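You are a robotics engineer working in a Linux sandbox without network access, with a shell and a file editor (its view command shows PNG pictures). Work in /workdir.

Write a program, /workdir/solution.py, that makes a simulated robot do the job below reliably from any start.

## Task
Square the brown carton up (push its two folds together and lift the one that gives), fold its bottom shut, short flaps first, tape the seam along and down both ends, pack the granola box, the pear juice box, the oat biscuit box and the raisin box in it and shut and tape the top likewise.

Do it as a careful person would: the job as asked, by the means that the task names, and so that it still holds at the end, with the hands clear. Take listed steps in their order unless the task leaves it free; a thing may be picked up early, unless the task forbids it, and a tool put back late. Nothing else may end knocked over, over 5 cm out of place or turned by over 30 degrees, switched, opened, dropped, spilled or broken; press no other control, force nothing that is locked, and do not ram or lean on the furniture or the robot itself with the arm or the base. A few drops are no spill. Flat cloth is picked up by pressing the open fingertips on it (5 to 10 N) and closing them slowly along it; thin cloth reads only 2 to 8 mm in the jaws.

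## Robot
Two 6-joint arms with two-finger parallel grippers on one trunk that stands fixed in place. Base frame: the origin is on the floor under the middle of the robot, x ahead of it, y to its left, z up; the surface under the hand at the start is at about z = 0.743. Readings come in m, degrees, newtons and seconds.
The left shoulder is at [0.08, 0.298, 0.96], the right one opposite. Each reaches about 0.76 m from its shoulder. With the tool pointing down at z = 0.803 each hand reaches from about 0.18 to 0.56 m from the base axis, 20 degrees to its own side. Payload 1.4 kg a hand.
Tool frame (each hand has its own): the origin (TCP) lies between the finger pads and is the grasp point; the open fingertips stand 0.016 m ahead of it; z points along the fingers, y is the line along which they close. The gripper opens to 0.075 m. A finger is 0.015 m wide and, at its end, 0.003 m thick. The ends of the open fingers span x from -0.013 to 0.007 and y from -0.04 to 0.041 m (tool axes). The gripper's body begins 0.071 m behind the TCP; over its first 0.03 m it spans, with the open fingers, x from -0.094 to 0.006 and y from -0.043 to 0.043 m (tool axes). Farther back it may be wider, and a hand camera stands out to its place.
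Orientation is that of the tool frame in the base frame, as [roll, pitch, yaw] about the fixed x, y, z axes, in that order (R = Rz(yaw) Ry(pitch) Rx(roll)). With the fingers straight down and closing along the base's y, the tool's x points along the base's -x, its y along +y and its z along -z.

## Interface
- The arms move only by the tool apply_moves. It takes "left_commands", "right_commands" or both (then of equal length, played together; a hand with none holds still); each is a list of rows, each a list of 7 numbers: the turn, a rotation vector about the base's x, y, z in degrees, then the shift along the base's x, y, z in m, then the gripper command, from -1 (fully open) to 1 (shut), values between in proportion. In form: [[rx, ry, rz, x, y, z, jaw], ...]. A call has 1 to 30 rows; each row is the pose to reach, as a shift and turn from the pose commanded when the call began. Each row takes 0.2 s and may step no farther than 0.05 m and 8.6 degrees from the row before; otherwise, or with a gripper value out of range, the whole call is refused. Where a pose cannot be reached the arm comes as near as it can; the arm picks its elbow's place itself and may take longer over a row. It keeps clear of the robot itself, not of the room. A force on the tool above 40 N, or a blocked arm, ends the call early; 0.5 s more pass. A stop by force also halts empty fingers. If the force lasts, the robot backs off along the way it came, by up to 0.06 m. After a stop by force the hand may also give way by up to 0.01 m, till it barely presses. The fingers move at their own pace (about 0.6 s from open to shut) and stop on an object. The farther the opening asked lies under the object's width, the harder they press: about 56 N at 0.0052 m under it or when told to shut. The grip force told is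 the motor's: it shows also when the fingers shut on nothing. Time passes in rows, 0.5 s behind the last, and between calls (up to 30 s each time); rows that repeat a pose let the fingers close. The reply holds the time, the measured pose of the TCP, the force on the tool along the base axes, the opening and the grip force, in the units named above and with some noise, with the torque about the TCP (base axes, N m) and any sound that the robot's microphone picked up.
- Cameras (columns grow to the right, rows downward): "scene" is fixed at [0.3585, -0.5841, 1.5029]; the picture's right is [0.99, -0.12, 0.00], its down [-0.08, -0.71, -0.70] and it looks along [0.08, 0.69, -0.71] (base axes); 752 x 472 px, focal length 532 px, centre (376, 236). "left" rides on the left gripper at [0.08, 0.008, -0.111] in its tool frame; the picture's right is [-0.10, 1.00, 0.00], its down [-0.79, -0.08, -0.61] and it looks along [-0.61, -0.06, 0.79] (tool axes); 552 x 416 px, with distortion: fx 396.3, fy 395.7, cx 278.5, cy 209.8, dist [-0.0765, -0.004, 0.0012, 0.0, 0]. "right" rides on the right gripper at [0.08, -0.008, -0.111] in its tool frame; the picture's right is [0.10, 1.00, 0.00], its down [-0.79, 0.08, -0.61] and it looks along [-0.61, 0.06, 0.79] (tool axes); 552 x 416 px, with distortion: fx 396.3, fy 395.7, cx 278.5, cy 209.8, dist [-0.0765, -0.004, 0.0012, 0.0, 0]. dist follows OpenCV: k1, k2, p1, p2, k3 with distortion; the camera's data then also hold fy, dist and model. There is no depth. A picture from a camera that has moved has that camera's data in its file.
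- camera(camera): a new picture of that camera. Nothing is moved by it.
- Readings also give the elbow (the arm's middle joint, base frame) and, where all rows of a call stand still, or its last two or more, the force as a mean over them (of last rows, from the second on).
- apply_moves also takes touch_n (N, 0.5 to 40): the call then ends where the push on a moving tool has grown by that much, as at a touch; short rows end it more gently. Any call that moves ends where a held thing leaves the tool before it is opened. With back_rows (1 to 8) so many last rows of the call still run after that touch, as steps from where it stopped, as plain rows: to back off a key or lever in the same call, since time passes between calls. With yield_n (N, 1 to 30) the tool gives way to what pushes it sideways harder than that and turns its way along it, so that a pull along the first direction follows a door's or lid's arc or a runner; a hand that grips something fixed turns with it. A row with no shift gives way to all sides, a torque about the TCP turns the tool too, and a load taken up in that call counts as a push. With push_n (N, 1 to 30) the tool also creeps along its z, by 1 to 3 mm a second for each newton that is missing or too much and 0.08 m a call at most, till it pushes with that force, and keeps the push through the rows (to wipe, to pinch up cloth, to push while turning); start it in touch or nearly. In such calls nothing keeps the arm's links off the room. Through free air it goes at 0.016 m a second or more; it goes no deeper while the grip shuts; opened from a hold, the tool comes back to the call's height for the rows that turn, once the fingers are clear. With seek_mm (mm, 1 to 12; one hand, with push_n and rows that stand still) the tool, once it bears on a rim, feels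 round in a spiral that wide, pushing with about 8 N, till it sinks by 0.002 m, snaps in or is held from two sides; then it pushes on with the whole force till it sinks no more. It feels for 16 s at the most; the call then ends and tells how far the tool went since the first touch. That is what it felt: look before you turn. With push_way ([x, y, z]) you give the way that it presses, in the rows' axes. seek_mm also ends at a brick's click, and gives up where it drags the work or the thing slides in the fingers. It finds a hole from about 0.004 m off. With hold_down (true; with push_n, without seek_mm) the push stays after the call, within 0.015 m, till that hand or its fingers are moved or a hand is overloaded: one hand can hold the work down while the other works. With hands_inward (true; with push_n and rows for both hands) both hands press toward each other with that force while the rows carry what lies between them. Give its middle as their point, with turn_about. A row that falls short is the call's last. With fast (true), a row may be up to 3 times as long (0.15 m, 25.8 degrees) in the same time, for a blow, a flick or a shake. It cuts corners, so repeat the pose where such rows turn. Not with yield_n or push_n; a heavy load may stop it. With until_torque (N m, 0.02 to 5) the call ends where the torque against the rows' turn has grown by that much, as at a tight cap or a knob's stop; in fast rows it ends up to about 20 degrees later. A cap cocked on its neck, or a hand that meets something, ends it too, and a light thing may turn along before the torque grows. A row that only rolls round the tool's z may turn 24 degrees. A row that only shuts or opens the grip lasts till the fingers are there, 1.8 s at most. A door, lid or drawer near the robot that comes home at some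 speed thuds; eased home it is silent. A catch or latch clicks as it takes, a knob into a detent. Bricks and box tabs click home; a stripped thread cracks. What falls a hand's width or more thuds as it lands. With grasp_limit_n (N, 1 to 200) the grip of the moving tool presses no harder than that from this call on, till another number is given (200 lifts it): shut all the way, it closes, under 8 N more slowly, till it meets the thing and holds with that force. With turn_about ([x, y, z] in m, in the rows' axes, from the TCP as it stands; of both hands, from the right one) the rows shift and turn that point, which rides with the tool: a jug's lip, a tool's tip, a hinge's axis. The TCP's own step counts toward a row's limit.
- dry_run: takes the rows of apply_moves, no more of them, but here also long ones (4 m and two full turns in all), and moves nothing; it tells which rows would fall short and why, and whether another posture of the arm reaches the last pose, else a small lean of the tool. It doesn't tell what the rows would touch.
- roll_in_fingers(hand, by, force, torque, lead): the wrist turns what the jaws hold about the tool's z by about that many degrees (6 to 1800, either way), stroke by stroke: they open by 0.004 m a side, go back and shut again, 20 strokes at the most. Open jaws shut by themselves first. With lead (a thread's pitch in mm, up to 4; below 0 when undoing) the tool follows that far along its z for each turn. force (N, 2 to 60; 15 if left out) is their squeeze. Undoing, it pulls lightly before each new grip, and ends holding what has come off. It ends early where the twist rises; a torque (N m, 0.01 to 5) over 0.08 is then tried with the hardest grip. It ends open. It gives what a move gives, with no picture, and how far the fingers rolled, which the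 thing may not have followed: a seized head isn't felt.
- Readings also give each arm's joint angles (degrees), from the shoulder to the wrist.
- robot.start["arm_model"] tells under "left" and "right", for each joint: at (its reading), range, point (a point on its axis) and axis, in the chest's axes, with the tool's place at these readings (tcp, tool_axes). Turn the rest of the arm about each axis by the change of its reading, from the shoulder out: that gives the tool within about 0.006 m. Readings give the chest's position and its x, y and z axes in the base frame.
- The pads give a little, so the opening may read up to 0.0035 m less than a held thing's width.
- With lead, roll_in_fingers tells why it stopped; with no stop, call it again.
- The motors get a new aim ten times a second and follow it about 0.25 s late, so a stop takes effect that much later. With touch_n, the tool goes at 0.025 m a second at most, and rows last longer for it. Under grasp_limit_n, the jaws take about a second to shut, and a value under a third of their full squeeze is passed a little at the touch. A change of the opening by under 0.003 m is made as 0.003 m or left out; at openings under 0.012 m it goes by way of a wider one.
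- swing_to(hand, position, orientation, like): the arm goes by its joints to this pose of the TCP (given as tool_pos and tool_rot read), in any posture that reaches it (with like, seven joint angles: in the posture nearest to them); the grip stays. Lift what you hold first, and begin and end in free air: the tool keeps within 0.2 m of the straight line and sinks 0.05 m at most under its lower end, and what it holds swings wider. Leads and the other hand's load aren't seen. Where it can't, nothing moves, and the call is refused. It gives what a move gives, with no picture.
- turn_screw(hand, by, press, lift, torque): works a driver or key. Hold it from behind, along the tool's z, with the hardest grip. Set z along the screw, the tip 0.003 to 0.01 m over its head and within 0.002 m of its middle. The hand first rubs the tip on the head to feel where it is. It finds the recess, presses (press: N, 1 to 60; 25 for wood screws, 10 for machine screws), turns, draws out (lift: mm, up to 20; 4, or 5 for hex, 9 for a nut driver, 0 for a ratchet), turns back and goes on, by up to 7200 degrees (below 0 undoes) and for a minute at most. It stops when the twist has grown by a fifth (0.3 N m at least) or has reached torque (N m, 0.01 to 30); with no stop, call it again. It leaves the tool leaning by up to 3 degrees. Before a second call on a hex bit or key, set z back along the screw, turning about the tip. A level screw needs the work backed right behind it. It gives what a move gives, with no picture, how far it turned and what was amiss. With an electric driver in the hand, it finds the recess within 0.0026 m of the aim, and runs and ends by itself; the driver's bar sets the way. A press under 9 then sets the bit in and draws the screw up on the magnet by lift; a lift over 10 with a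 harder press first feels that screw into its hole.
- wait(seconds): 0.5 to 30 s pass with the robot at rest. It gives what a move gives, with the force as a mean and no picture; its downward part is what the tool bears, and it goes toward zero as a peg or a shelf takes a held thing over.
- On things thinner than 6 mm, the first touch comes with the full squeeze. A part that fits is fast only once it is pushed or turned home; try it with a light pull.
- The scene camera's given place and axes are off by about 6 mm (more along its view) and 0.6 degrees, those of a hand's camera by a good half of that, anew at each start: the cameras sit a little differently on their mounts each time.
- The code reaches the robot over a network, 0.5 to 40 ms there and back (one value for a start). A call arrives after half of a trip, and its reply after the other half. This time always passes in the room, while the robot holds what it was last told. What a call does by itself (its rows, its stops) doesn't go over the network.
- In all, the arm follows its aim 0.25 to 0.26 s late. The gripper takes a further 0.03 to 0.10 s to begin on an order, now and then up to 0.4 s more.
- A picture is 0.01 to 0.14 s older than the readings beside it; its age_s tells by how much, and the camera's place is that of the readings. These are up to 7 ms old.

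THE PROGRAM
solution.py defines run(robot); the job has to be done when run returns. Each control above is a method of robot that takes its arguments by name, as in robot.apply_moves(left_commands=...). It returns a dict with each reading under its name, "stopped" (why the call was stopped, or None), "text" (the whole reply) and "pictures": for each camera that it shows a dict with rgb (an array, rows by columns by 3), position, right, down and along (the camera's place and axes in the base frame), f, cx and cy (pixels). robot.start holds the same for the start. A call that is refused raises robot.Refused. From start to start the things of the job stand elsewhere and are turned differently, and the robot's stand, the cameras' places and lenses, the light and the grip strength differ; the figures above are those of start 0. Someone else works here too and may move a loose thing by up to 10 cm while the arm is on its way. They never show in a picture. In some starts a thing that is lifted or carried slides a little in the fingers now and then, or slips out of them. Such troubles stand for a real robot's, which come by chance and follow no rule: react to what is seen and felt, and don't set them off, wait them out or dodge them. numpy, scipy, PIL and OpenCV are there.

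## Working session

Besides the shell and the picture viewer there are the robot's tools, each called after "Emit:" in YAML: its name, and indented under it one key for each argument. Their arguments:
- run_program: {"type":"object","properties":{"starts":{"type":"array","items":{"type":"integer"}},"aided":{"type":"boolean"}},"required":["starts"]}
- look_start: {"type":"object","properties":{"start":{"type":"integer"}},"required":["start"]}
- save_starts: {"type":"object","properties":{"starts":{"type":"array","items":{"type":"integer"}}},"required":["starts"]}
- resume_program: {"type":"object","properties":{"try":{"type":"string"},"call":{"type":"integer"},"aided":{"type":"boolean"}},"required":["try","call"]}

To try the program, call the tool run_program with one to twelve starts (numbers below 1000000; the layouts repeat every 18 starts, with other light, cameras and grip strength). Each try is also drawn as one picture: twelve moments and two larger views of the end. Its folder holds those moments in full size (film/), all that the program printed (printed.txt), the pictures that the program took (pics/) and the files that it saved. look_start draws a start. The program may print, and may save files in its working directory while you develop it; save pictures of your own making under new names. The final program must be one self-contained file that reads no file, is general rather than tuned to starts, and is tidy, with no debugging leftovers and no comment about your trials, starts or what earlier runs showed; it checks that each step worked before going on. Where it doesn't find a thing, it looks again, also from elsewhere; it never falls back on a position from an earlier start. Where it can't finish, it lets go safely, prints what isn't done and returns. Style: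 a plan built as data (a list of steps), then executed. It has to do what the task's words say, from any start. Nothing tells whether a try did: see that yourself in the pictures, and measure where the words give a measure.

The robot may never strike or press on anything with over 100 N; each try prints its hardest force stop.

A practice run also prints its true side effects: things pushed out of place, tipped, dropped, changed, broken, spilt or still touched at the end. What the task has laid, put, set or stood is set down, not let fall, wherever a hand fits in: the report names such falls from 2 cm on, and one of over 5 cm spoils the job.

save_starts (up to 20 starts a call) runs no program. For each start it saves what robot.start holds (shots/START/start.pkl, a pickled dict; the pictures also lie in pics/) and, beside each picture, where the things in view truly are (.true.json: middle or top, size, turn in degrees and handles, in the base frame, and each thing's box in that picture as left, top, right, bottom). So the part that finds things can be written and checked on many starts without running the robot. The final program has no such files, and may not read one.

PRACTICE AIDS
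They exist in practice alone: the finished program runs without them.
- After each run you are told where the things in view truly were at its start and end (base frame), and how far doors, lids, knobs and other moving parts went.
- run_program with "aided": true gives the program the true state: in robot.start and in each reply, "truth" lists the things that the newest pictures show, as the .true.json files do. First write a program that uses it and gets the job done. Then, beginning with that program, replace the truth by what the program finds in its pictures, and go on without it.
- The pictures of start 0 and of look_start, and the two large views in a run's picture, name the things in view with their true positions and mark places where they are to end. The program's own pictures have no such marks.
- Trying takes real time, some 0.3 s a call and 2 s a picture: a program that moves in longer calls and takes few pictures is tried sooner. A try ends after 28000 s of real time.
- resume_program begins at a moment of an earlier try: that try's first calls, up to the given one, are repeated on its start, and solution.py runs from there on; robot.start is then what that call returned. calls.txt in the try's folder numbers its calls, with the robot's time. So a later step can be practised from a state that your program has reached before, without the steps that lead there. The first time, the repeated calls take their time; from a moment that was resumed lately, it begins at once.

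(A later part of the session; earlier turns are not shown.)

```bash
cd /workdir && cat src/j_handle.py src/k_tape.py
```

```text
# ---------------------------------------------------------------- picking things up and putting them down

@dataclass
class Grasp:
    """The tool's pose in the frame of the thing that it holds."""
    p: np.ndarray
    R: np.ndarray

    def __getitem__(self, index):
        return Grasp(self.p[index], self.R[index])

    def on(self, place, yaw):
        return Aim(place + turned(Rz(yaw), self.p), Rz(yaw) @ self.R, point=ZERO)

    def in_tool(self, point):
        return (point - self.p) @ self.R


def jaws_for(name):
    """How wide the jaws read on a thing, how far they open for it and how hard they may press."""
    if name == GUN:
        return HANDLE_SIZE[1], 0.06, 200
    return SIZE[name][1] - 0.003, FULL_OPENING, 12


def load_of(name, grasp):
    """A held thing's weight, its centre of mass and the balls that cover it, in the tool frame."""
    if name == GUN:
        balls = [(ROLL, 0.06, 0.015), (ROLLER + vec(-0.016, 0.01, 0), 0.034, 0.04),
                 (HANDLE - 0.04 * EX, 0.025, 0.02), (HANDLE + 0.01 * EX, 0.025, 0.02)]
        weight, middle = 3.5, vec(0.02, 0, ROLL[2])
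    else:
        length, width, height = SIZE[name]
        balls = [(vec(x * (length - height), y * (width - height), height) / 2, height / 2 + 0.002, 0.025)
                 for x in (-1, 0, 1) for y in (-1, 1)]
        weight, middle = 0.8, height / 2 * UP
    return weight, grasp.in_tool(middle), [(*grasp.in_tool(centre), radius, leeway) for centre, radius, leeway in balls]


def lifted(aim):
    return aim.shifted(0.055 * UP - 0.01 * aim.R[..., 2])


def ease_of(bench, hand, thing, grasp):
    """The room to spare for taking a thing with a grasp, or for putting it down."""
    aim, obstacles = grasp.on(thing.place, thing.yaw), bench.obstacles(thing.name)
    return bench.robot.comfort(hand, [(aim, obstacles), (lifted(aim), obstacles)], jaws_for(thing.name)[1])


def confirm(bench, hand, name):
    """A closer look at a thing that a hand is about to touch."""
    thing, seen = bench.things[name], bench.find(name, hand)
    if norm(seen.place - thing.place) > 0.02 or abs(seen.yaw - thing.yaw) > 10:
        raise Failed(f'the {name} has been moved')
    return seen


def sits_in_jaws(bench, hand, name):
    return abs(bench.robot.opening(hand) - jaws_for(name)[0]) < 0.005


def let_go(bench, name, opening=None):
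    hand, _ = bench.held.pop(name)
    bench.robot.arms[hand].carry()
    bench.robot.grip(**{hand: opening or jaws_for(name)[1]})


def pick_up(bench, hand, name, grasp):
    """Look at a thing closely, take it with a grasp and lift it off the table."""
    robot, thing = bench.robot, bench.things[name]
    _, opening, squeeze = jaws_for(name)
    hover = hover_over(bench, hand, grasp.on(thing.place, thing.yaw))
    robot.travel(bench.obstacles(), opening, **{OTHER[hand]: bench.resting(OTHER[hand]), hand: hover})
    thing = confirm(bench, hand, name)
    aim = grasp.on(thing.place, thing.yaw)
    robot.travel(bench.obstacles(name), **{hand: lifted(aim)})
    robot.settle(hand)
    robot.move(step=0.012, **{hand: aim})
    robot.grip(squeeze, **{hand: 0.0})
    if not sits_in_jaws(bench, hand, name):
        robot.grip(**{hand: opening})
        raise Failed(f'the {name} does not sit in the jaws')
    robot.arms[hand].carry(*load_of(name, grasp))
    bench.held[name] = hand, grasp
    robot.move(step=0.02, **{hand: lifted(aim)})


def hover_over(bench, hand, aim):
    """A pose near a grasp from which the hand's camera sees what is to be grasped."""
    rise, back, lean = combinations((0.07, 0.1, 0.13), (0, 0.03, 0.06, 0.09), range(-30, 31, 10))
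    aims = Aim(aim.p + rise[:, None] * UP + back[:, None] * unit(aim.R[:, 0] * LEVEL), aim.R @ Ry(lean), point=ZERO)
    sight = unit(aim.p - aims.p - aims.R @ CAMERA)
    off_centre = norm(sight - aims.R @ vec(-0.5, 0, 0.866))
    spare = bench.robot.comfort(hand, [(aims, bench.obstacles())], FULL_OPENING)
    return aims[np.argmax(np.minimum(spare, ENOUGH) - 0.03 * off_centre - 0.1 * np.abs(rise - 0.1))]


def put_down(bench, hand, grasp, goal):
    """Set the held thing down as `goal` and let it go."""
    robot, aim = bench.robot, grasp.on(goal.place, goal.yaw)
    robot.travel(bench.obstacles(goal.name), pace=0.7, **{hand: lifted(aim)})
    robot.settle(hand)
    robot.move(step=0.008, rest=2, **{hand: aim.shifted(-0.002 * UP)})
    bench.things[goal.name] = goal
    let_go(bench, goal.name)
    robot.move(**{hand: lifted(aim)})


# ---------------------------------------------------------------- taping

GUN_LEAN = vec(10, 0, -12, 22, 34)
CARRYING = Grasp(vec(-0.08 + 0 * GUN_LEAN, HANDLE[1], 0.025), Ry(180 - GUN_LEAN))
TAPING = Grasp(vec(-0.06, HANDLE[1], 0.025), Ry(170) @ Rz(180))     # the only one with which the roller gets round
HANGING = np.array([[0, 0, -1], [0, -1, 0], [-1, 0, 0]])            # the gun's axes over a seam that runs along y
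TAPE_DOWN = 0.059                                                   # how far the roller goes down each end


def roller_at(carton, along, down, bearing, lean, force=0.0, gap=0.0):
    """The aim for the roller on the seam; it lies off the carton by `bearing` from straight up."""
    normal = carton.R @ vec(0, sin(bearing), cos(bearing))
    spot = carton.at(0, along * (LENGTH + CARD) / 2, (HEIGHT + CARD) / 2 - down) + (ROLLER_RADIUS + gap) * normal
    return Aim(spot, carton.R @ Rx(lean) @ HANGING @ TAPING.R, -force * normal, TAPING.in_tool(ROLLER))


def beside_the_wall(carton, gap=0.0):
    """The aim that brings the gun's plate up to the near wall."""
    return roller_at(carton, -0.45, 0.04, 0, 10).shifted(-((WIDTH + CARD) / 2 + ROLLER[2] + gap) * carton.R[:, 0])


# The roller's way as (along, down, bearing, lean, force, gap). It eases off round the edges, where it would shoot ahead.
UP_THE_END = [(-1, TAPE_DOWN, -90, 32, 5.5), (-1, 0.035, -90, 32, 5.5), (-1, 0.007, -90, 32, 5.5), (-1, 0.003, -90, 32, 1)]
FIRST_HALF = [(-0.9, 0, 0, 30, 0, 0.004), (-0.9, 0, 0, 30, 3), (-0.88, 0, 0, 28, 7),
              (-0.7, 0, 0, 16, 7), (-0.4, 0, 0, 0, 7), (-0.1, 0, 0, 0, 7)]
SECOND_HALF = [(0.2, 0, 0, 0, 7), (0.5, 0, 0, -10, 7), (0.75, 0, 0, -28, 7), (0.93, 0, 0, -42, 7), (0.98, 0, 0, -48, 1)]
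DOWN_THE_END = [(1, 0.002, 90, -52, 0, 0.01), (1, 0.02, 90, -52, 0, 0.01), (1, 0.02, 90, -52, 5.5), (1, 0.04, 90, -52, 5.5),
                (1, TAPE_DOWN, 90, -52, 5.5), (1, 0.035, 90, -52, 5.5), (1, 0.008, 90, -52, 5.5)]


class Roller:
    """Runs the roller along the carton: it gives way across the surface and keeps to its line along it."""

    def __init__(self, bench):
        self.bench, self.felt, self.trim = bench, ZERO, ZERO

    def feel_sideways(self):
        """Find how far to one side the gun hangs in the jaws, by leaning its plate against the near wall."""
        robot, wall, inward = self.bench.robot, beside_the_wall(self.bench.carton), self.bench.carton.R[:, 0]
        for depth in np.arange(-0.015, 0.06, 0.008):
            robot.move(step=0.007, right=wall.shifted(depth * inward))
            reached = (robot.place('right') - wall.p) @ inward
            print('      probe %.0f %.0f' % (depth * 1000, reached * 1000))
            if depth - reached > 0.01:
                self.felt = reached * inward
                peek(self.bench, 'left', 'scene')
                robot.move(step=0.012, right=wall.shifted(-0.03 * inward))
                return
        raise Failed('the tape gun hangs askew')

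    def reaches(self, mark):
        robot, carton = self.bench.robot, self.bench.carton
        aim, normal = roller_at(carton, *mark), carton.R @ Rx(-mark[2]) @ UP
        robot.move(step=0.007, turn=5, right=aim.shifted(self.felt + self.trim, aim.force))
        miss = robot.place('right') - aim.p - self.felt
        roller_report(self, mark, miss)
        if norm(miss) > 0.016:
            self.trim = ZERO
            return False
        if norm(aim.force) > 5:
            self.felt = self.felt + 0.6 * (miss @ normal) * normal
        self.trim = self.trim - 0.6 * miss
        self.trim = self.trim - (self.trim @ normal) * normal
        return True

    def run(self, marks):
        """Where the roller catches or slips, it is brought to the mark without pressure and pressed on again."""
        for mark in marks:
            if not (self.reaches(mark) or self.reaches((*mark[:4], 0, 0.018)) and self.reaches(mark)):
                raise Failed('the roller has left its line')


def seam_holds(bench, carton):
    """The room to spare for taping, and how the left hand holds the flaps down for each half of the seam."""
    robot, around = bench.imagined().robot, bench.surroundings(GUN)
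    robot.arms['right'].carry(*load_of(GUN, TAPING))
    robot.arms['right'].opening = 0.0
    choices = [((0, 0.085), (-90, 55, 0), combinations((0, -15, 15, 30), (0, 10, -7), (0,)), FULL_OPENING,
                UP_THE_END[::3] + FIRST_HALF[1::2]),
               ((0.07, 0.05), (-150, 25, -70), combinations(range(-15, 61, 15), (0, 10, 20, -7), (0, 35, 70)), 0.0,
                SECOND_HALF[::2] + DOWN_THE_END[::4])]
    shut, holds = around + carton.shut().blocks(), []
    least = robot.comfort('right', [(beside_the_wall(carton, 0.03), around)])[0]
    for spot, posture, changes, opening, marks in choices:
        robot.arms['left'].opening = opening
        aims = Aim(carton.at(*spot, HEIGHT / 2 + CARD), carton.R @ slant(*(vec(*changes) + posture).T))
        way = [roller_at(carton, *mark) for mark in marks]
        spare = robot.comfort('left', [(aims, shut)] + [(aims, [], robot.arms['right'].joints(aim)[0]) for aim in way])
        best = np.argmax(np.minimum(spare, ENOUGH) - norm(vec(*changes)) / 10000)
        least = min(least, spare[best], robot.comfort('right', [(aim, around) for aim in way])[0])
        holds.append(aims[best])
    return least, holds


def room_to_tape(bench, carton):
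    return seam_holds(bench, carton)[0]


def move_gun(bench, goal):
    spare = np.minimum(*(ease_of(bench, 'right', gun, CARRYING) for gun in (bench.things[GUN], goal)))
    grasp = CARRYING[np.argmax(np.minimum(spare, ENOUGH) - np.abs(GUN_LEAN - 10) / 10000)]
    pick_up(bench, 'right', GUN, grasp)
    put_down(bench, 'right', grasp, goal)


def lay_gun_ready(bench):
    """Lay the gun where the right hand can take it for taping, out of the carton's way."""
    if ease_of(bench, 'right', bench.things[GUN], TAPING)[0] > 0.002:
        return
    x, y, yaw = combinations(np.arange(0.15, 0.6, 0.025), np.arange(-0.7, -0.25, 0.025), range(-10, 121, 10))
    guns, others = Thing(GUN, vec(x, y, bench.z), yaw), bench.surroundings(GUN)[1:] + [bench.carton.footprint()]
    parts = np.array([guns.place + turned(Rz(yaw), part) for part in (HANDLE - 0.02 * EX, ROLL, ROLLER)])
    spare = np.min([ease_of(bench, 'right', guns, grasp) for grasp in (TAPING, CARRYING[0])]
                   + [*(distance_to(others, parts) - 0.06), *(bench.from_edge(parts) - 0.01)], axis=0)
    best = np.argmax(np.minimum(spare, 0.014) - 0.02 * np.hypot(x - 0.4, y + 0.52))
    if spare[best] < 0.003:
        raise Failed('there is no place for the tape gun')
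    move_gun(bench, Thing(GUN, guns.place[best], yaw[best]))


def put_gun_back(bench):
    gun, home = bench.things[GUN], bench.gun_home
    if norm(gun.place - home.place) > 0.02 or abs(wrap(gun.yaw - home.yaw)) > 12:
        move_gun(bench, home)


def bare_places(carton, views):
    """Which places along the seam and down its ends show no tape; tape is much less blue than the card beside it."""
    ends = [(side, down, 90 * side) for side in (-1, 1) for down in (0.015, 0.027, 0.04)]
    along, down, bearing = np.transpose(ends + [(along, 0, 0) for along in np.linspace(-0.9, 0.9, 19)])
    normals = turned(carton.R, vec(0, sin(bearing), cos(bearing)))
    points = carton.at(vec(-0.04, -0.008, 0.008, 0.04)[:, None], along * (LENGTH + CARD) / 2, (HEIGHT + CARD) / 2 - down)
    contrast = np.zeros(len(along))
    for view in views:
        tones = sample(view.tones, view.project(points))[..., 1:].sum(axis=-1)
        seen = view.shows(points).all(axis=0) & (np.sum(unit(view.place - points[1]) * normals, axis=-1) > 0.15)
        contrast = np.maximum(contrast, seen * (vec(-0.5, 0.5, 0.5, -0.5) @ tones))
    print('      contrast', *(contrast * 100).round().astype(int))
    return contrast < 0.12


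def check_tape(bench):
    """Look at the seam from above and, where that leaves a doubt, at the ends from their sides."""
    views, _ = bench.look((0.01, 4, 0.5, 0.1), [bench.carton, bench.carton.folded(near=55.0, far=55.0)])
    carton = bench.carton
    for hand, side in reversed(SIDE.items()):
        if bare_places(carton, views).any():
            aim = bench.facing(hand, carton.at(0, side * LENGTH / 2, 0.04), side * carton.R[:, 1])
            bench.robot.travel(bench.obstacles(), **{hand: aim})
            views.append(bench.view(hand))
    if bare_places(carton, views).any():
        raise Failed('the seam is not taped all the way')


def tape_seam(bench):
    """Run the gun up the right end, along the seam and down the left end, while the left hand holds the flaps down."""
    bring_carton(bench, TAPING_PLACE, room_to_tape)
    lay_gun_ready(bench)
    robot, carton = bench.robot, bench.carton
    both, edge = seam_holds(bench, carton)[1]
    pick_up(bench, 'right', GUN, TAPING)
    robot.travel(bench.obstacles(GUN), pace=0.8, right=beside_the_wall(carton, 0.03))
    robot.settle('right')
    robot.travel(bench.obstacles(GUN), FULL_OPENING, left=both.shifted(0.08 * UP))
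    robot.move(step=0.01, left=[both.shifted(0.025 * UP, -10 * UP), both.shifted(ZERO, -18 * UP)])
    bench.carton = carton.shut()
    peek(bench, 'left', 'scene')
    roller = Roller(bench)
    roller.feel_sideways()
    robot.travel(bench.obstacles(GUN), pace=0.8, right=roller_at(carton, *UP_THE_END[0][:4], gap=0.04).shifted(roller.felt))
    robot.settle('right')
    roller.run(UP_THE_END + FIRST_HALF)
    robot.move(left=both.shifted(0.04 * UP))
    robot.travel(bench.obstacles(GUN), 0.0, left=edge.shifted(0.035 * UP))
    robot.move(step=0.01, left=[edge.shifted(0.004 * UP), edge.shifted(ZERO, -15 * UP)])
    roller.run(SECOND_HALF + DOWN_THE_END)
    robot.move(step=0.012, right=roller_at(carton, *DOWN_THE_END[-1][:4], gap=0.035))
    robot.move(left=edge.shifted(0.04 * UP))
    robot.travel(bench.obstacles(GUN), FULL_OPENING, left=bench.lookout('left', carton.centre, 45))
    put_down(bench, 'right', TAPING, bench.things[GUN])
    check_tape(bench)
```

Emit:
resume_program:
  try: "075_start17"
  call: 82
  aided: true

```text
start 17: the program ran to its end; ended at 771 s after 355 calls; force stops 0; side effects: none; picture: runs/080_start17/film.png
truly, at the start (base frame, m): brown carton middle [0.449, -0.088, 0.733], turned -69.0 degrees; granola box middle [0.242, 0.072, 0.75], turned -106.0 degrees; brown carton inside top [0.408, -0.104, 0.82], turned -69.0 degrees; pear juice box middle [0.348, 0.309, 0.75], turned -173.0 degrees; oat biscuit box middle [0.485, 0.124, 0.747], turned 19.0 degrees; raisin box middle [0.484, 0.244, 0.744], turned -112.0 degrees; brown carton left bottom flap middle [0.353, -0.087, 0.74], turned to 0.0 degrees (shut 90.0, open 0.0); brown carton front bottom flap middle [0.362, -0.122, 0.733], turned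 to 0.0 degrees (shut 90.0, open 0.0); brown carton left wall middle [0.437, -0.055, 0.74], turned to 2.0 degrees (shut 90.0, open 0.0); brown carton back bottom flap middle [0.423, -0.28, 0.743], turned to 0.0 degrees (shut 90.0, open 0.0); brown carton left top flap middle [0.521, -0.023, 0.74], turned to 0.0 degrees (shut 90.0, open 0.0); brown carton front top flap middle [0.537, -0.054, 0.733], turned to 0.0 degrees (shut 90.0, open 0.0); brown carton back wall middle [0.511, -0.246, 0.743], turned to 178.0 degrees (shut 90.0, open 0.0); brown carton right bottom flap middle [0.439, -0.311, 0.736], turned to -0.0 degrees (shut 90.0, open 0.0); brown carton right wall middle [0.523, -0.279, 0.736], turned to 2.0 degrees (shut 90.0, open 0.0); brown carton back top flap middle [0.598, -0.212, 0.743], turned to 0.0 degrees (shut 90.0, open 0.0)
truly, at the end (base frame, m): brown carton middle [0.396, -0.203, 0.868], turned -41.0 degrees; granola box middle [0.242, 0.072, 0.75], turned -106.0 degrees; brown carton inside top [0.452, -0.137, 0.913], turned -41.0 degrees; pear juice box middle [0.348, 0.309, 0.75], turned -173.0 degrees; oat biscuit box middle [0.497, 0.374, 0.747], turned 9.0 degrees; raisin box middle [0.543, 0.231, 0.744], turned -114.0 degrees; brown carton front bottom flap middle [0.418, -0.177, 0.945], turned to 52.6 degrees (shut 90.0, open 0.0); brown carton left bottom flap middle [0.394, -0.087, 0.916], turned to 88.3 degrees (shut 90.0, open 0.0); brown carton left wall middle [0.361, -0.059, 0.868], turned to 88.8 degrees (shut 90.0, open 0.0); brown carton back bottom flap middle [0.489, -0.099, 0.945], turned to 52.6 degrees (shut 90.0, open 0.0); brown carton right bottom flap middle [0.514, -0.189, 0.916], turned to 88.3 degrees (shut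 90.0, open 0.0); brown carton front top flap middle [0.396, -0.203, 0.774], turned to -0.2 degrees (shut 90.0, open 0.0); brown carton right wall middle [0.546, -0.218, 0.868], turned to 88.8 degrees (shut 90.0, open 0.0); brown carton left top flap middle [0.361, -0.059, 0.778], turned to 0.0 degrees (shut 90.0, open 0.0); brown carton back wall middle [0.512, -0.073, 0.868], turned to 91.2 degrees (shut 90.0, open 0.0); brown carton right top flap middle [0.546, -0.218, 0.778], turned to -0.0 degrees (shut 90.0, open 0.0)
truly, parts that move: brown carton left bottom flap turns from 90 (shut) to 0 (open) degrees: 0 at the start, -2.2 to 98.1 on the way, 88.3 at the end; brown carton front bottom flap turns from 90 (shut) to 0 (open) degrees: 0 at the start, 0 to 90.3 on the way, 52.6 at the end; brown carton left wall turns from 90 (shut) to 0 (open) degrees: 2 at the start, 2 to 90.5 on the way, 88.8 at the end; brown carton back bottom flap turns from 90 (shut) to 0 (open) degrees: 0 at the start, 0 to 90.3 on the way, 52.6 at the end; brown carton left top flap turns from 90 (shut) to 0 (open) degrees: 0 at the start, 0 to 0 on the way, 0 at the end; brown carton front top flap turns from 90 (shut) to 0 (open) degrees: 0 at the start, -6.7 to 5.8 on the way, -0.2 at the end; brown carton back wall turns from 90 (shut) to 0 (open) degrees: 178 at the start, 89.5 to 178 on the way, 91.2 at the end; brown carton right bottom flap turns from 90 (shut) to 0 (open) degrees: -0 at the start, -0 to 98.6 on the way, 88.3 at the end
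```

```bash
cd /workdir && cat dev/fake.py dev/harness.py dev/p.py 2>/dev/null; cat mk.py
```

```text
class Fake:
    Refused=KeyError
    def __init__(s,n,L=None):
        s.n=n; s.L=L; s.d=pickle.load(open(f'shots/{n if n<108 else n%18}/start.pkl','rb')); s.d['text']='time_s'
        if L: s.d=dict(pickle.loads(L[2])[0]['robot']['reply'],pictures=s.d['pictures'],text='time_s')
        s.start=dict(s.d)
    def prepare(s,B):
        s.B=B
        def survey():
            th,tab,_=pickle.load(open('dev/maps.pkl','rb'))[s.n]; B.table=S.Block(**tab); B.things={k:S.Thing(k,*v) for k,v in th.items()}
            f=B.things.pop(S.FLAT); B.z=f.place[2]; B.carton=S.Carton(f.place,S.wrap(f.yaw+90)); B.gun_home=B.things.get(S.GUN); B.look()
        B.survey=survey; S.check_tape=lambda b: b.look()
        B.find=lambda name,*a,**k: B.things[name]
    def apply_moves(s,**k):
        for h in S.SIDE:
            if h+'_commands' in k:
                a=s.B.robot.arms[h]; p,R=S.forward(h,a.q); s.d[h+'_tool_pos']=p; s.d[h+'_tool_rot']=S.Rotation.from_matrix(R).as_euler('xyz',degrees=True)
                w=[0.0217 if n==S.GUN else S.SIZE[n][1]-0.003 for n,t in s.B.things.items() if t.blocks()[0].distance(p)<0.005]
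                s.d[h+'_opening']=a.opening or (s.d[h+'_opening'] if a.weight else w[0] if w else 0.0027); n=len(k[h+'_commands'])
        s.d['time_s']=round(s.d['time_s']+0.2*n+0.5,1)
        return dict(s.d)
    def camera(s,**k): return dict(s.d)
    wait=swing_to=camera

# ---- experiment harness
import os as _os, pickle as _pk, io as _io, contextlib as _cl, traceback as _tb, time as _time, zlib as _zl
np.set_printoptions(precision=3, suppress=True, linewidth=170)
def freeze(x):
    if isinstance(x,dict): return {k:freeze(v) for k,v in x.items() if k not in ('api','pictures') and not callable(v)}
    if isinstance(x,(list,tuple)): return type(x)(freeze(v) for v in x)
    if type(x).__name__ in ('Bench','Robot','Arm','Aim','Eyes','Thing','Carton','Block','View','Fit','Grasp'): return {'__c':type(x).__name__,**freeze({k:v for k,v in vars(x).items() if k not in ('tones','free')})}
    return x
def thaw(x):
    if isinstance(x,(list,tuple)): return type(x)(thaw(v) for v in x)
    if not isinstance(x,dict): return x
    d={k:thaw(v) for k,v in x.items() if k!='__c'}
    if '__c' not in x: return d
    o=object.__new__(globals()[x['__c']]); vars(o).update(d); return o
class Spy:
    """logs calls, keeps truth"""
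    def __init__(s,api):
        s.api=api; s.Refused=api.Refused; s.start=api.start; s.T={}; s.fresh={}; s.now={}; s.log=[]; s.bot=None; s.verbose=False; s.pics=[]; s.looks=[]; s.fake=type(api).__name__=='Fake'
        if 'left_tool_pos' not in s.start: s.start=api.wait(seconds=0.5)
        s.note(s.start); s.t=s.start['time_s']
    def note(s,r):
        s.fresh={x['name']:x for x in r.get('truth') or []}; s.T.update(s.fresh)
    def camera(s,**k):
        r=s.api.camera(**k); s.note(r); s.now.update(s.fresh); s.pics.append([k['camera'],s.t,dict(s.fresh)]); return r
    def __getattr__(s,n):
        def f(**k):
            r=getattr(s.api,n)(**k); s.t=r.get('time_s',s.t); s.now={}
            ex=[l for l in r['text'].split('\n') if not l.startswith(('left_','right_','chest','time_s','left joints','right joints','stops so far'))]
            if ex and 'heard: rip' not in ex[0]: print('   !! %.1f'%s.t,n,ex)
            if n=='apply_moves' and s.verbose and not s.fake:
                for h in SIDE:
                    if h+'_commands' in k:
                        a=s.bot.arms[h]; R=Rotation.from_euler('xyz',r[h+'_tool_rot'],degrees=True).as_matrix(); p=vec(*r[h+'_tool_pos']); q=inverse(h,p,R)[0]; p=p+R@a.twist@a.aim.point
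                        print('  t=%.1f'%s.t,h[0],p,'err',((p-a.aim.p)*1000).round(),'F',np.round(r[h+'_wrist_force']),'op',r[h+'_opening'])
            return r
        return f
def mark(B,name):
    a=B.robot.api; a.log.append((name,a.t,_pk.dumps((freeze(B),a.T)))); print('== mark',name,a.t,'cpu %.0f'%(_time.process_time()-_T0))
def truth_of(T,c):
    """true centre (xy), yaw, skew near the believed carton c"""
    g=lambda n:T.get('brown carton'+n); P=lambda n:vec(*g(n)['centre']); o={}
    for a,b in (('',' back wall'),(' left wall',' right wall')):
        if g(a) and g(b): o['p']=(P(a)+P(b))/2
    for n in (' left wall',' right wall'):
        if g(n) and 'now' in g(n): o['wall']=g(n)['now']
    if g(' back wall') and 'wall' not in o: o['wall']=180-g(' back wall')['now']
    for n in (' front top flap',' back top flap',' front bottom flap',' back bottom flap'):
        if g(n) and 'axis' in g(n): o['yaw']=c.yaw+wrap(heading(vec(*g(n)['axis']))-90-c.yaw,180)
    if 'p' not in o and 'yaw' in o:
        for n in (' left wall',' right wall'):
            if g(n): d=direction(o['yaw']+90); o['p']=P(n)-d*np.sign((P(n)-c.centre)@d)*0.12
    return o
def flaps_of(T): return ' '.join('%s=%g'%(''.join(w[0] for w in n.split()[2:4]),round(t['now'])) for n,t in sorted(T.items()) if 'now' in t and abs(t['now'])>1.5 and 'flap' in n)
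def report(B,fit=None):
    a=B.robot.api; c=B.carton; o=truth_of(a.now,c)
    print('   %s#%d t=%.0f'%('see' if fit else 'peek',len(a.pics),a.t),*((c.place[:2],'yaw %.0f skew %.0f'%(c.yaw,c.skew),' '.join('%s%.0f'%(k[0],v) for k,v in c.flaps.items()),'sup %.2f/%d'%(fit.support,fit.evidence)) if fit else ()),
          '| err',((c.centre-o['p'])*1000).round() if 'p' in o else '?','%.0f'%(c.yaw-o['yaw']) if 'yaw' in o else '?','wall',o.get('wall'),flaps_of(a.now))
def peek(B,*cams):
    if B.robot.api.fake: return
    for c in cams or ('scene',): B.view(c)
    report(B)
_view=Bench.view
def _v(B,camera):
    v=_view(B,camera); a=B.robot.api; a.pics[-1].append(dict(op=B.robot.opening(camera) if camera in SIDE else 0,balls=v.balls,white=B.eyes.white[camera].copy(),error=B.eyes.error[camera].copy(),carton=freeze(B.carton),things=freeze(B.things))); return v
Bench.view=_v
_glance=Bench.glance
def _g(B,*a,**k):
    api=B.robot.api
    if api.fake: return [],Fit(0,np.zeros((3,6)),1,100)
    api.looks.append((len(api.pics),freeze((B.carton,a,k)))); fit=None
    try: views,fit=_glance(B,*a,**k)
    finally: report(B,fit)
    return views,fit
Bench.glance=_g
def errs_of(B):
    T=B.robot.api.T; o=[]
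    for n,t in B.things.items():
        x=T.get({GUN:'red tape gun'}.get(n,n))
        if x: o.append('%s %.0f,%.0f,%.0f'%(n[:4],*(t.place-vec(*x['centre']))[:2]*1000,wrap(t.yaw-x['yaw'],180 if 'box' in n else 360)))
    return ' | '.join(o)+''.join(' | z %.0f'%((B.z-x['foot_top_z'][0])*1000) for n,x in T.items() if 'pear' in n)
def run(api):
    global _T0; _T0=_time.process_time()
    spy=Spy(api); B=Bench(spy); f=_io.StringIO(); done=None
    if 'STATE' in globals():
        done,blob=STATE; S,T=_pk.loads(_zl.decompress(blob)); spy.T={**T,**spy.T}; old=thaw(S)
        for h in SIDE: vars(B.robot.arms[h]).update(vars(old.robot.arms[h]))
        del old.robot; vars(old).pop('stations',0); vars(B).update(vars(old))
    spy.bot=B.robot
    if spy.fake: api.prepare(B)
    with _cl.redirect_stdout(f):
        try: main(B,done)
        except Exception: print(''.join([l[:170]+'\n' for l in _tb.format_exc().splitlines() if l.strip(' ~^')][-7:]))
        mark(B,'end')
    if spy.fake: print(f.getvalue()[-int(_os.environ.get('V',1500)):] if 'V' in _os.environ or 'Error' in f.getvalue() or 'Failed' in f.getvalue() else 'kinematics ok, cpu %.0f'%(_time.process_time()-_T0)); return
    open('out.txt','w').write(f.getvalue()); _pk.dump(spy.log,open('log.pkl','wb')); _pk.dump((spy.pics,spy.looks),open('pics.pkl','wb'))
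NAMES='survey square stand shorts longs tape flip pack1 pack2 pack3 pack4 shorts2 longs2 tape2 home clear'.split()
def main(B,done):
    for n,step in list(zip(NAMES,PLAN))[NAMES.index(done)+1 if done in NAMES else 0:]:
        if not carry_out(B,*step): print('GAVE UP (Failed) at',n); break
        mark(B,n)
        if n=='survey': print(errs_of(B),{h:to_rotvec(a.twist).round(1) for h,a in B.robot.arms.items()}); report(B)
        if n==globals().get('UNTIL'): break

def roller_report(r,m,miss):
    B=r.bench; a=B.robot.api
    if a.fake: return
    if m[2]%90==0: B.view('left'); B.view('scene')
    R=B.carton.R; o=truth_of(a.now,B.carton); mm=lambda v:(v@R*1000).round().astype(int); g=a.now.get('red tape gun'); p,Rr=B.robot.reading('right')
    print('   roll',m,'miss',mm(miss),'felt',mm(r.felt),'trim',mm(r.trim),'moved',mm(o['p']-B.carton.centre) if 'p' in o else '','%.0f'%(o.get('yaw',np.nan)-B.carton.yaw),
          'gun',mm(vec(*g['centre'])-p-Rr@B.robot.arms['right'].twist@TAPING.in_tool(vec(0,0,.029))) if g else '',' '.join(x for x in flaps_of(a.now).split() if x[-3:]!='=90'),B.robot.heard.replace('heard:','')); B.robot.heard=''
def felt(r,h):
    a=r.arms[h]; q=inverse(h,*r.reading(h))[0]; lag=inverse(h,a.command.p,a.command.R)[0]-q
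    J=np.array([lean_for(h,q,e,a.aim.point) for e in np.eye(3)]).T
    return np.linalg.lstsq(J/friction(q)[:,None],lag/friction(q),rcond=None)[0]
def tips(B,*x):
    c=B.carton; o=truth_of(B.robot.api.now,c); p0=o.get('p',c.centre); r=B.robot
    if not r.api.fake: print('      ',np.round(x,1),' | '.join('%s at %s miss %s F %s'%(h[0],(((r.place(h)-p0)@c.R-UP*HEIGHT/2)*1000).round(),((r.place(h)-r.aim(h).p)@c.R*1000).round(),(felt(r,h)@c.R).round(1)) for h in SIDE))

def packed_report(B):
    T=B.robot.api.now
    print('     packed:',*['%s %s yaw %.0f tilt %s |'%(n[:4],((vec(*T[n]['centre'])-B.carton.centre)@B.carton.R*1000).round(),wrap(T[n]['yaw']-B.carton.yaw-90,180),T[n].get('tilt')) for n in B.packed if n in T])

def traced(name,say,after=False):
    f=globals()[name]
    def g(*a,**k):
        if not after: print('  >',name,say(*a))
        r=f(*a,**k)
        if after: print('  >',name,say(r,*a))
        return r
    globals()[name]=g
_at=lambda t:'(%.2f %.2f %.0f)'%(*t.place[:2],t.yaw)
_gr=lambda g:'off %.3f dip %.0f'%(g.p[0],np.degrees(np.arcsin(-g.R[2,2])))
traced('choose_station',lambda r,B,u,f:'%s -> %s spare %.3f'%(_at(B.carton),_at(r[0]),f(B.imagined(),r[0])),True)
traced('plan_shift',lambda r,B,g:'%s -> %s'%(_at(B.carton),_at(r[1][-1])),True)
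traced('drag_box',lambda r,B,b:'%s %s -> %s'%(b.name,_at(b),_at(B.things[b.name])),True)
traced('pick_up',lambda B,h,n,g:'%s %s %s'%(n,_at(B.things[n]),_gr(g)))
traced('put_down',lambda B,h,g,t:_at(t))
import sys,pickle,glob,json,zlib,os,numpy as np
# [UNTIL=mark] mk.py exp START | mk.py exp runNo[_startN] markName  -> solution.py (experiment) + offline reach check; prints the call to resume from
s=''.join(open(f).read() for f in sorted(glob.glob('src/[a-y]_*.py')))+open('dev/harness.py').read()+''.join(open('dev/%s.py'%e).read() for e in sys.argv[1].split(','))
L=None
if len(sys.argv)>3:
    d=glob.glob('runs/%s*'%sys.argv[2])[0]; n=int(d.split('start')[1])
    L=[x for x in pickle.load(open(d+'/log.pkl','rb')) if x[0]==sys.argv[3]][-1]
    c=[l.split() for l in open(d+'/calls.txt') if l[0].isdigit()]
    print(d,[x[0] for x in c if abs(float(x[1])-L[1])<0.11 and x[3]!='camera'])
    s+='\nSTATE=%r\n'%((os.environ.get('AS',L[0]),zlib.compress(L[2])),)
else: n=int(sys.argv[2])
if os.environ.get('UNTIL'): s+='\nUNTIL=%r\n'%os.environ['UNTIL']
open('solution.py','w').write(s)
if os.environ.get('NOFAKE'): sys.exit()
import solution as S
exec(open('dev/fake.py').read())
S.run(Fake(n,L))
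```

```bash
cd /workdir && sed -i 's/B.survey=survey; S.check_tape=lambda b: b.look()/B.survey=survey; S.check_tape=lambda b: b.look(); S.Roller.feel_sideways=lambda r: None/' dev/fake.py; cut -c1-220 runs/080*/out.txt | head -120
```

```text
  > choose_station (0.42 -0.04 4) -> (0.42 -0.04 4) spare 0.009
   peek#2 t=169 | err [-2. 11. -2.] 0 wall 89.9 lb=49
       [] l at [-148.  431.  138.] miss [-3.  1.  0.] F [-0.4  0.1 -0.7] | r at [-10.  81.  47.] miss [1. 4. 6.] F [-2.7 -3.8  2.8]
   see#5 t=177 [ 0.419 -0.048] yaw 6 skew -1 n2 f1 l24 r1 sup 0.55/153 | err [-1.  2. -2.] 1 wall 88.8 lb=24
   peek#7 t=190 | err [-3. -0. -5.] -2 wall 89.5 lb=24 rb=49
       [] l at [-144.  434.  135.] miss [-3.  2.  0.] F [-0.3  0.  -0.8] | r at [-13. -67.  38.] miss [-0. -1. -1.] F [-1.1  1.5  2.7]
   see#10 t=198 [ 0.417 -0.048] yaw 8 skew -0 n1 f0 l24 r25 sup 0.54/153 | err [-1.  4. -2.] 1 wall 89.7 lb=24 rb=25
   peek#12 t=203 | err [-1.  4. -2.] 1 wall 89.7 lb=24 rb=25
   peek#14 t=207 | err [-16.   2.  -2.] 1 wall 89.6 fb=7 ft=-7 lb=94 rb=96
       [] l at [-37.  74.   4.] miss [12. -3. 22.] F [  2.4  -4.3 -10.4] | r at [-36. -71.   5.] miss [12. -1. 22.] F [ 1.8  1.2 -8.5]
   peek#17 t=216 | err [-12.   3.  -9.] 1 wall 89.9 bt=-4 fb=56 lb=97 rb=93
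   see#20 t=224 [ 0.413 -0.048] yaw 8 skew 1 n29 f0 l84 r85 sup 0.53/145 | err [-0.  3. -2.] 0 wall 90.5 fb=28 ft=2 lb=84 rb=86
== mark shorts 224.0 cpu 5
  > choose_station (0.41 -0.05 8) -> (0.45 -0.15 48) spare 0.015
  > plan_shift (0.41 -0.05 8) -> (0.45 -0.15 34)
      lag [ 1. -3.  0.] [1. 0. 0.]
   see#23 t=243 [ 0.452 -0.145] yaw 32 skew 1 n29 f-0 l83 r86 sup 0.58/156 | err [ 1.  4. -2.] 0 wall 90.5 fb=27 lb=84 rb=86
  > plan_shift (0.45 -0.14 32) -> (0.45 -0.15 38)
      lag [-1. -2.  0.] [0. 0. 0.]
   see#26 t=260 [ 0.451 -0.147] yaw 37 skew 0 n28 f-0 l82 r86 sup 0.58/157 | err [ 2.  3. -2.] 0 wall 90.5 fb=27 lb=84 rb=86
  > plan_shift (0.45 -0.15 37) -> (0.45 -0.15 41)
      lag [-0. -0.  0.] [-1. -0.  0.]
   see#29 t=283 [ 0.451 -0.148] yaw 41 skew 0 n28 f-0 l82 r86 sup 0.59/156 | err [ 2.  5. -2.] 1 wall 90.5 fb=27 lb=84 rb=86
   peek#31 t=295 | err [-5.  1. -2.] 0 wall 90.5 fb=45 ft=2 lb=86 rb=87
       [42.3  4.  64.9] l at [ 86.   5. -10.] miss [-1.  1. -7.] F [-3.7 -0.6 -0.4] | r at [-41.   1.  55.] miss [ 7. -2.  2.] F [ 5.  -0.2 -5.8]
   peek#33 t=296 | err [-5.  1. -2.] 0 wall 90.5 fb=56 ft=2 lb=87 rb=88
       [51.7  4.  62. ] l at [ 87.   5. -10.] miss [-0.  1. -8.] F [-2.6 -0.6 -0.3] | r at [-33.   1.  44.] miss [ 6. -2.  7.] F [ 6.1 -0.4 -8.7]
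   peek#35 t=297 | err [-5.  1. -2.] 0 wall 90.5 fb=65 ft=2 lb=88 rb=88
       [60.2  4.  59.7] l at [87.  5. -9.] miss [-0.  1. -7.] F [-2.1 -0.8 -0.3] | r at [-28.   1.  35.] miss [ 8. -2.  8.] F [ 5.1 -0.4 -8.9]
   peek#37 t=302 | err [-5.  0. -2.] 0 wall 90.5 bt=5 fb=90 ft=2 lb=90 rb=90
       [] l at [102.   3.  70.] miss [ 2. -1. -2.] F [0.2 0.7 0.8] | r at [-23.   2.   4.] miss [ 4. -1.  3.] F [  3.4  -0.6 -13.8]
   peek#39 t=303 | err [-5. -1. -2.] 0 wall 90.5 bb=9 fb=90 lb=90 rb=90
       [11.8  4.  75. ] l at [77.  6. 59.] miss [ 3.  3. -8.] F [-5.6 -2.6 -1.9] | r at [-22.   1.   6.] miss [ 6. -2.  4.] F [  7.5  -0.6 -13.5]
   peek#41 t=305 | err [-5. -1. -2.] 0 wall 90.5 bb=10 fb=90 ft=2 lb=90 rb=90
       [13.6  5.6 80. ] l at [75.  6. 59.] miss [ 12.   2. -10.] F [-6.3 -3.2 -3. ] | r at [-22.   1.   6.] miss [ 6. -2.  4.] F [  6.9  -0.6 -13.7]
   peek#43 t=306 | err [-5. -0. -2.] 0 wall 90.4 bb=13 fb=90 ft=2 lb=90 rb=90
       [17.2  6.7 80. ] l at [72.  6. 58.] miss [ 13.   3. -14.] F [-7.7 -3.6 -3.4] | r at [-21.   1.   6.] miss [ 6. -2.  4.] F [  8.2  -0.6 -13.6]
   peek#45 t=307 | err [-5.  0. -2.] 0 wall 90.4 bb=16 fb=90 ft=2 lb=90 rb=90
       [21.   7.7 80. ] l at [69.  7. 57.] miss [ 14.   3. -13.] F [-8.6 -2.7 -4.3] | r at [-21.   1.   6.] miss [ 6. -2.  4.] F [  8.9  -0.6 -13.5]
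   peek#47 t=308 | err [-5.  0. -2.] 0 wall 90.4 bb=19 fb=90 ft=2 lb=90 rb=90
       [24.   8.9 80. ] l at [65.  7. 56.] miss [ 16.   3. -11.] F [-9.5 -3.4 -5. ] | r at [-20.   1.   6.] miss [ 6. -2.  4.] F [  9.6  -0.6 -13.5]
   peek#49 t=309 | err [-5.  0. -2.] 0 wall 90.4 bb=22 fb=90 ft=2 lb=90 rb=90
       [26.9 10.2 80. ] l at [63.  7. 55.] miss [ 17.   3. -10.] F [-10.4  -3.5  -6. ] | r at [-20.   1.   6.] miss [ 6. -2.  4.] F [ 10.1  -0.6 -13.2]
   peek#51 t=310 | err [-5.  0. -2.] 0 wall 90.4 bb=44 fb=90 ft=2 lb=90 rb=90
       [40.8  8.8 80. ] l at [50.  7. 46.] miss [  8.   3. -16.] F [-9.4 -1.2 -5.8] | r at [-20.   1.   6.] miss [ 6. -2.  5.] F [ 10.9  -0.6 -13.4]
   peek#53 t=311 | err [-6. -1. -2.] 0 wall 90.4 bb=77 fb=90 lb=90 rb=90
       [66.4  4.3 62.7] l at [ 3. 10. 36.] miss [-23.   6. -12.] F [-1.4  2.  -3.5] | r at [-21.   2.   6.] miss [ 7. -2.  4.] F [  7.3  -0.6 -12.7]
   peek#56 t=316 | err [-2.  3. -2.] 0 wall 90.4 bb=90 fb=90 lb=90 rb=90
       [] l at [14. -2. 11.] miss [-8. -6.  9.] F [  0.7  -0.1 -11.1] | r at [-23.   2.   5.] miss [ 4. -1.  3.] F [  3.2  -0.5 -12.7]
   see#59 t=324 [ 0.454 -0.148] yaw 41 skew -0 n51 f52 l89 r90 sup 0.63/152 | err [ 0.  2. -2.] -0 wall 90.0 bb=50 fb=52 ft=2 lb=87 rb=88
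== mark longs 323.6 cpu 14
  > choose_station (0.45 -0.15 41) -> (0.45 -0.15 41) spare 0.016
  > pick_up tape gun (0.52 -0.53 351) off -0.080 dip 80
   locate tape gun 2 0.8 42
   spot tape gun gran -2,-1,-0 | pear -0,1,-0 | oat  3,1,1 | rais -60,14,1 | tape 15,-7,1 | leaf -1,2,-0 | z -2
  > put_down (0.40 -0.52 20)
  > pick_up tape gun (0.40 -0.52 20) off -0.060 dip 80
   locate tape gun 2 0.7 37
   spot tape gun gran -2,-1,-0 | pear -0,1,-0 | oat  3,1,1 | rais -60,14,1 | tape 4,-5,0 | leaf -1,2,-0 | z -2
   peek#65 t=376 | err [ 0.  2. -2.] -0 wall 89.9 bb=90 fb=90 ft=2 lb=90 rb=90
      probe -15 -16
      probe -7 -7
      probe 1 -2
      probe 9 3
      probe 17 10
      probe 25 18
      probe 33 25
      probe 41 33
      probe 49 40
      probe 57 48
tape the bottom: the tape gun hangs askew
  > put_down (0.39 -0.53 21)
   see#68 t=417 [ 0.468 -0.144] yaw 45 skew -1 n51 f53 l89 r89 sup 0.60/152 | err [ 2.  2. -2.] 0 wall 89.6 bb=52 fb=52 lb=88 rb=88
  > choose_station (0.47 -0.14 45) -> (0.47 -0.14 45) spare 0.020
  > pick_up tape gun (0.39 -0.53 21) off -0.060 dip 80
   locate tape gun 2 0.73 32
   spot tape gun gran -2,-1,-0 | pear -0,1,-0 | oat  3,1,1 | rais -60,14,1 | tape 1,-4,1 | leaf -1,2,-0 | z -2
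   peek#72 t=458 | err [ 4.  4. -2.] 0 wall 89.7 bb=89 fb=90 lb=90 rb=90
      probe -15 -15
      probe -7 -10
      probe 1 -2
      probe 9 5
      probe 17 11
      probe 25 17
      probe 33 23
      probe 41 32
      probe 49 40
      probe 57 47
tape the bottom: the tape gun hangs askew
  > put_down (0.39 -0.53 16)
   see#75 t=501 [ 0.474 -0.141] yaw 45 skew -1 n52 f53 l88 r89 sup 0.60/154 | err [ 0.  4. -2.] 0 wall 89.3 bb=52 fb=52 lb=88 rb=88
  > choose_station (0.47 -0.14 45) -> (0.47 -0.14 45) spare 0.020
  > pick_up tape gun (0.39 -0.53 16) off -0.060 dip 80
   locate tape gun 2 0.79 44
   spot tape gun gran -2,-1,-0 | pear -0,1,-0 | oat  3,1,1 | rais -60,14,1 | tape 1,-5,0 | leaf -1,2,-0 | z -2
   peek#79 t=538 | err [ 1.  5. -2.] 0 wall 89.4 bb=90 fb=90 lb=90 rb=90
      probe -15 -15
      probe -7 -7
      probe 1 -0
      probe 9 7
      probe 17 12
      probe 25 18
      probe 33 26
      probe 41 33
      probe 49 41
      probe 57 49
tape the bottom: the tape gun hangs askew
  > put_down (0.39 -0.53 11)
   see#82 t=578 [ 0.488 -0.14 ] yaw 50 skew -1 n52 f54 l87 r91 sup 0.58/145 | err [ 1.  0. -2.] 0 wall 89.2 bb=52 fb=52 lb=88 rb=88
  > choose_station (0.49 -0.14 50) -> (0.45 -0.15 48) spare 0.021
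  > plan_shift (0.49 -0.14 50) -> (0.45 -0.15 48)
      lag [-2. -1.  0.] [-3.  1. -0.]
   see#85 t=595 [ 0.447 -0.146] yaw 49 skew -2 n53 f54 l88 r90 sup 0.60/169 | err [-1.  3. -2.] 0 wall 89.3 bb=52 fb=52 lb=88 rb=88
  > pick_up tape gun (0.39 -0.53 11) off -0.060 dip 80
   locate tape gun 2 0.79 40
   spot tape gun gran -2,-1,-0 | pear -0,1,-0 | oat  3,1,1 | rais -60,14,1 | tape -2,-4,2 | leaf -1,2,-0 | z -2
   peek#89 t=630 | err [ 0.  5. -2.] 0 wall 89.5 bb=89 fb=90 lb=90 rb=90
      probe -15 -14
      probe -7 -6
      probe 1 1
```

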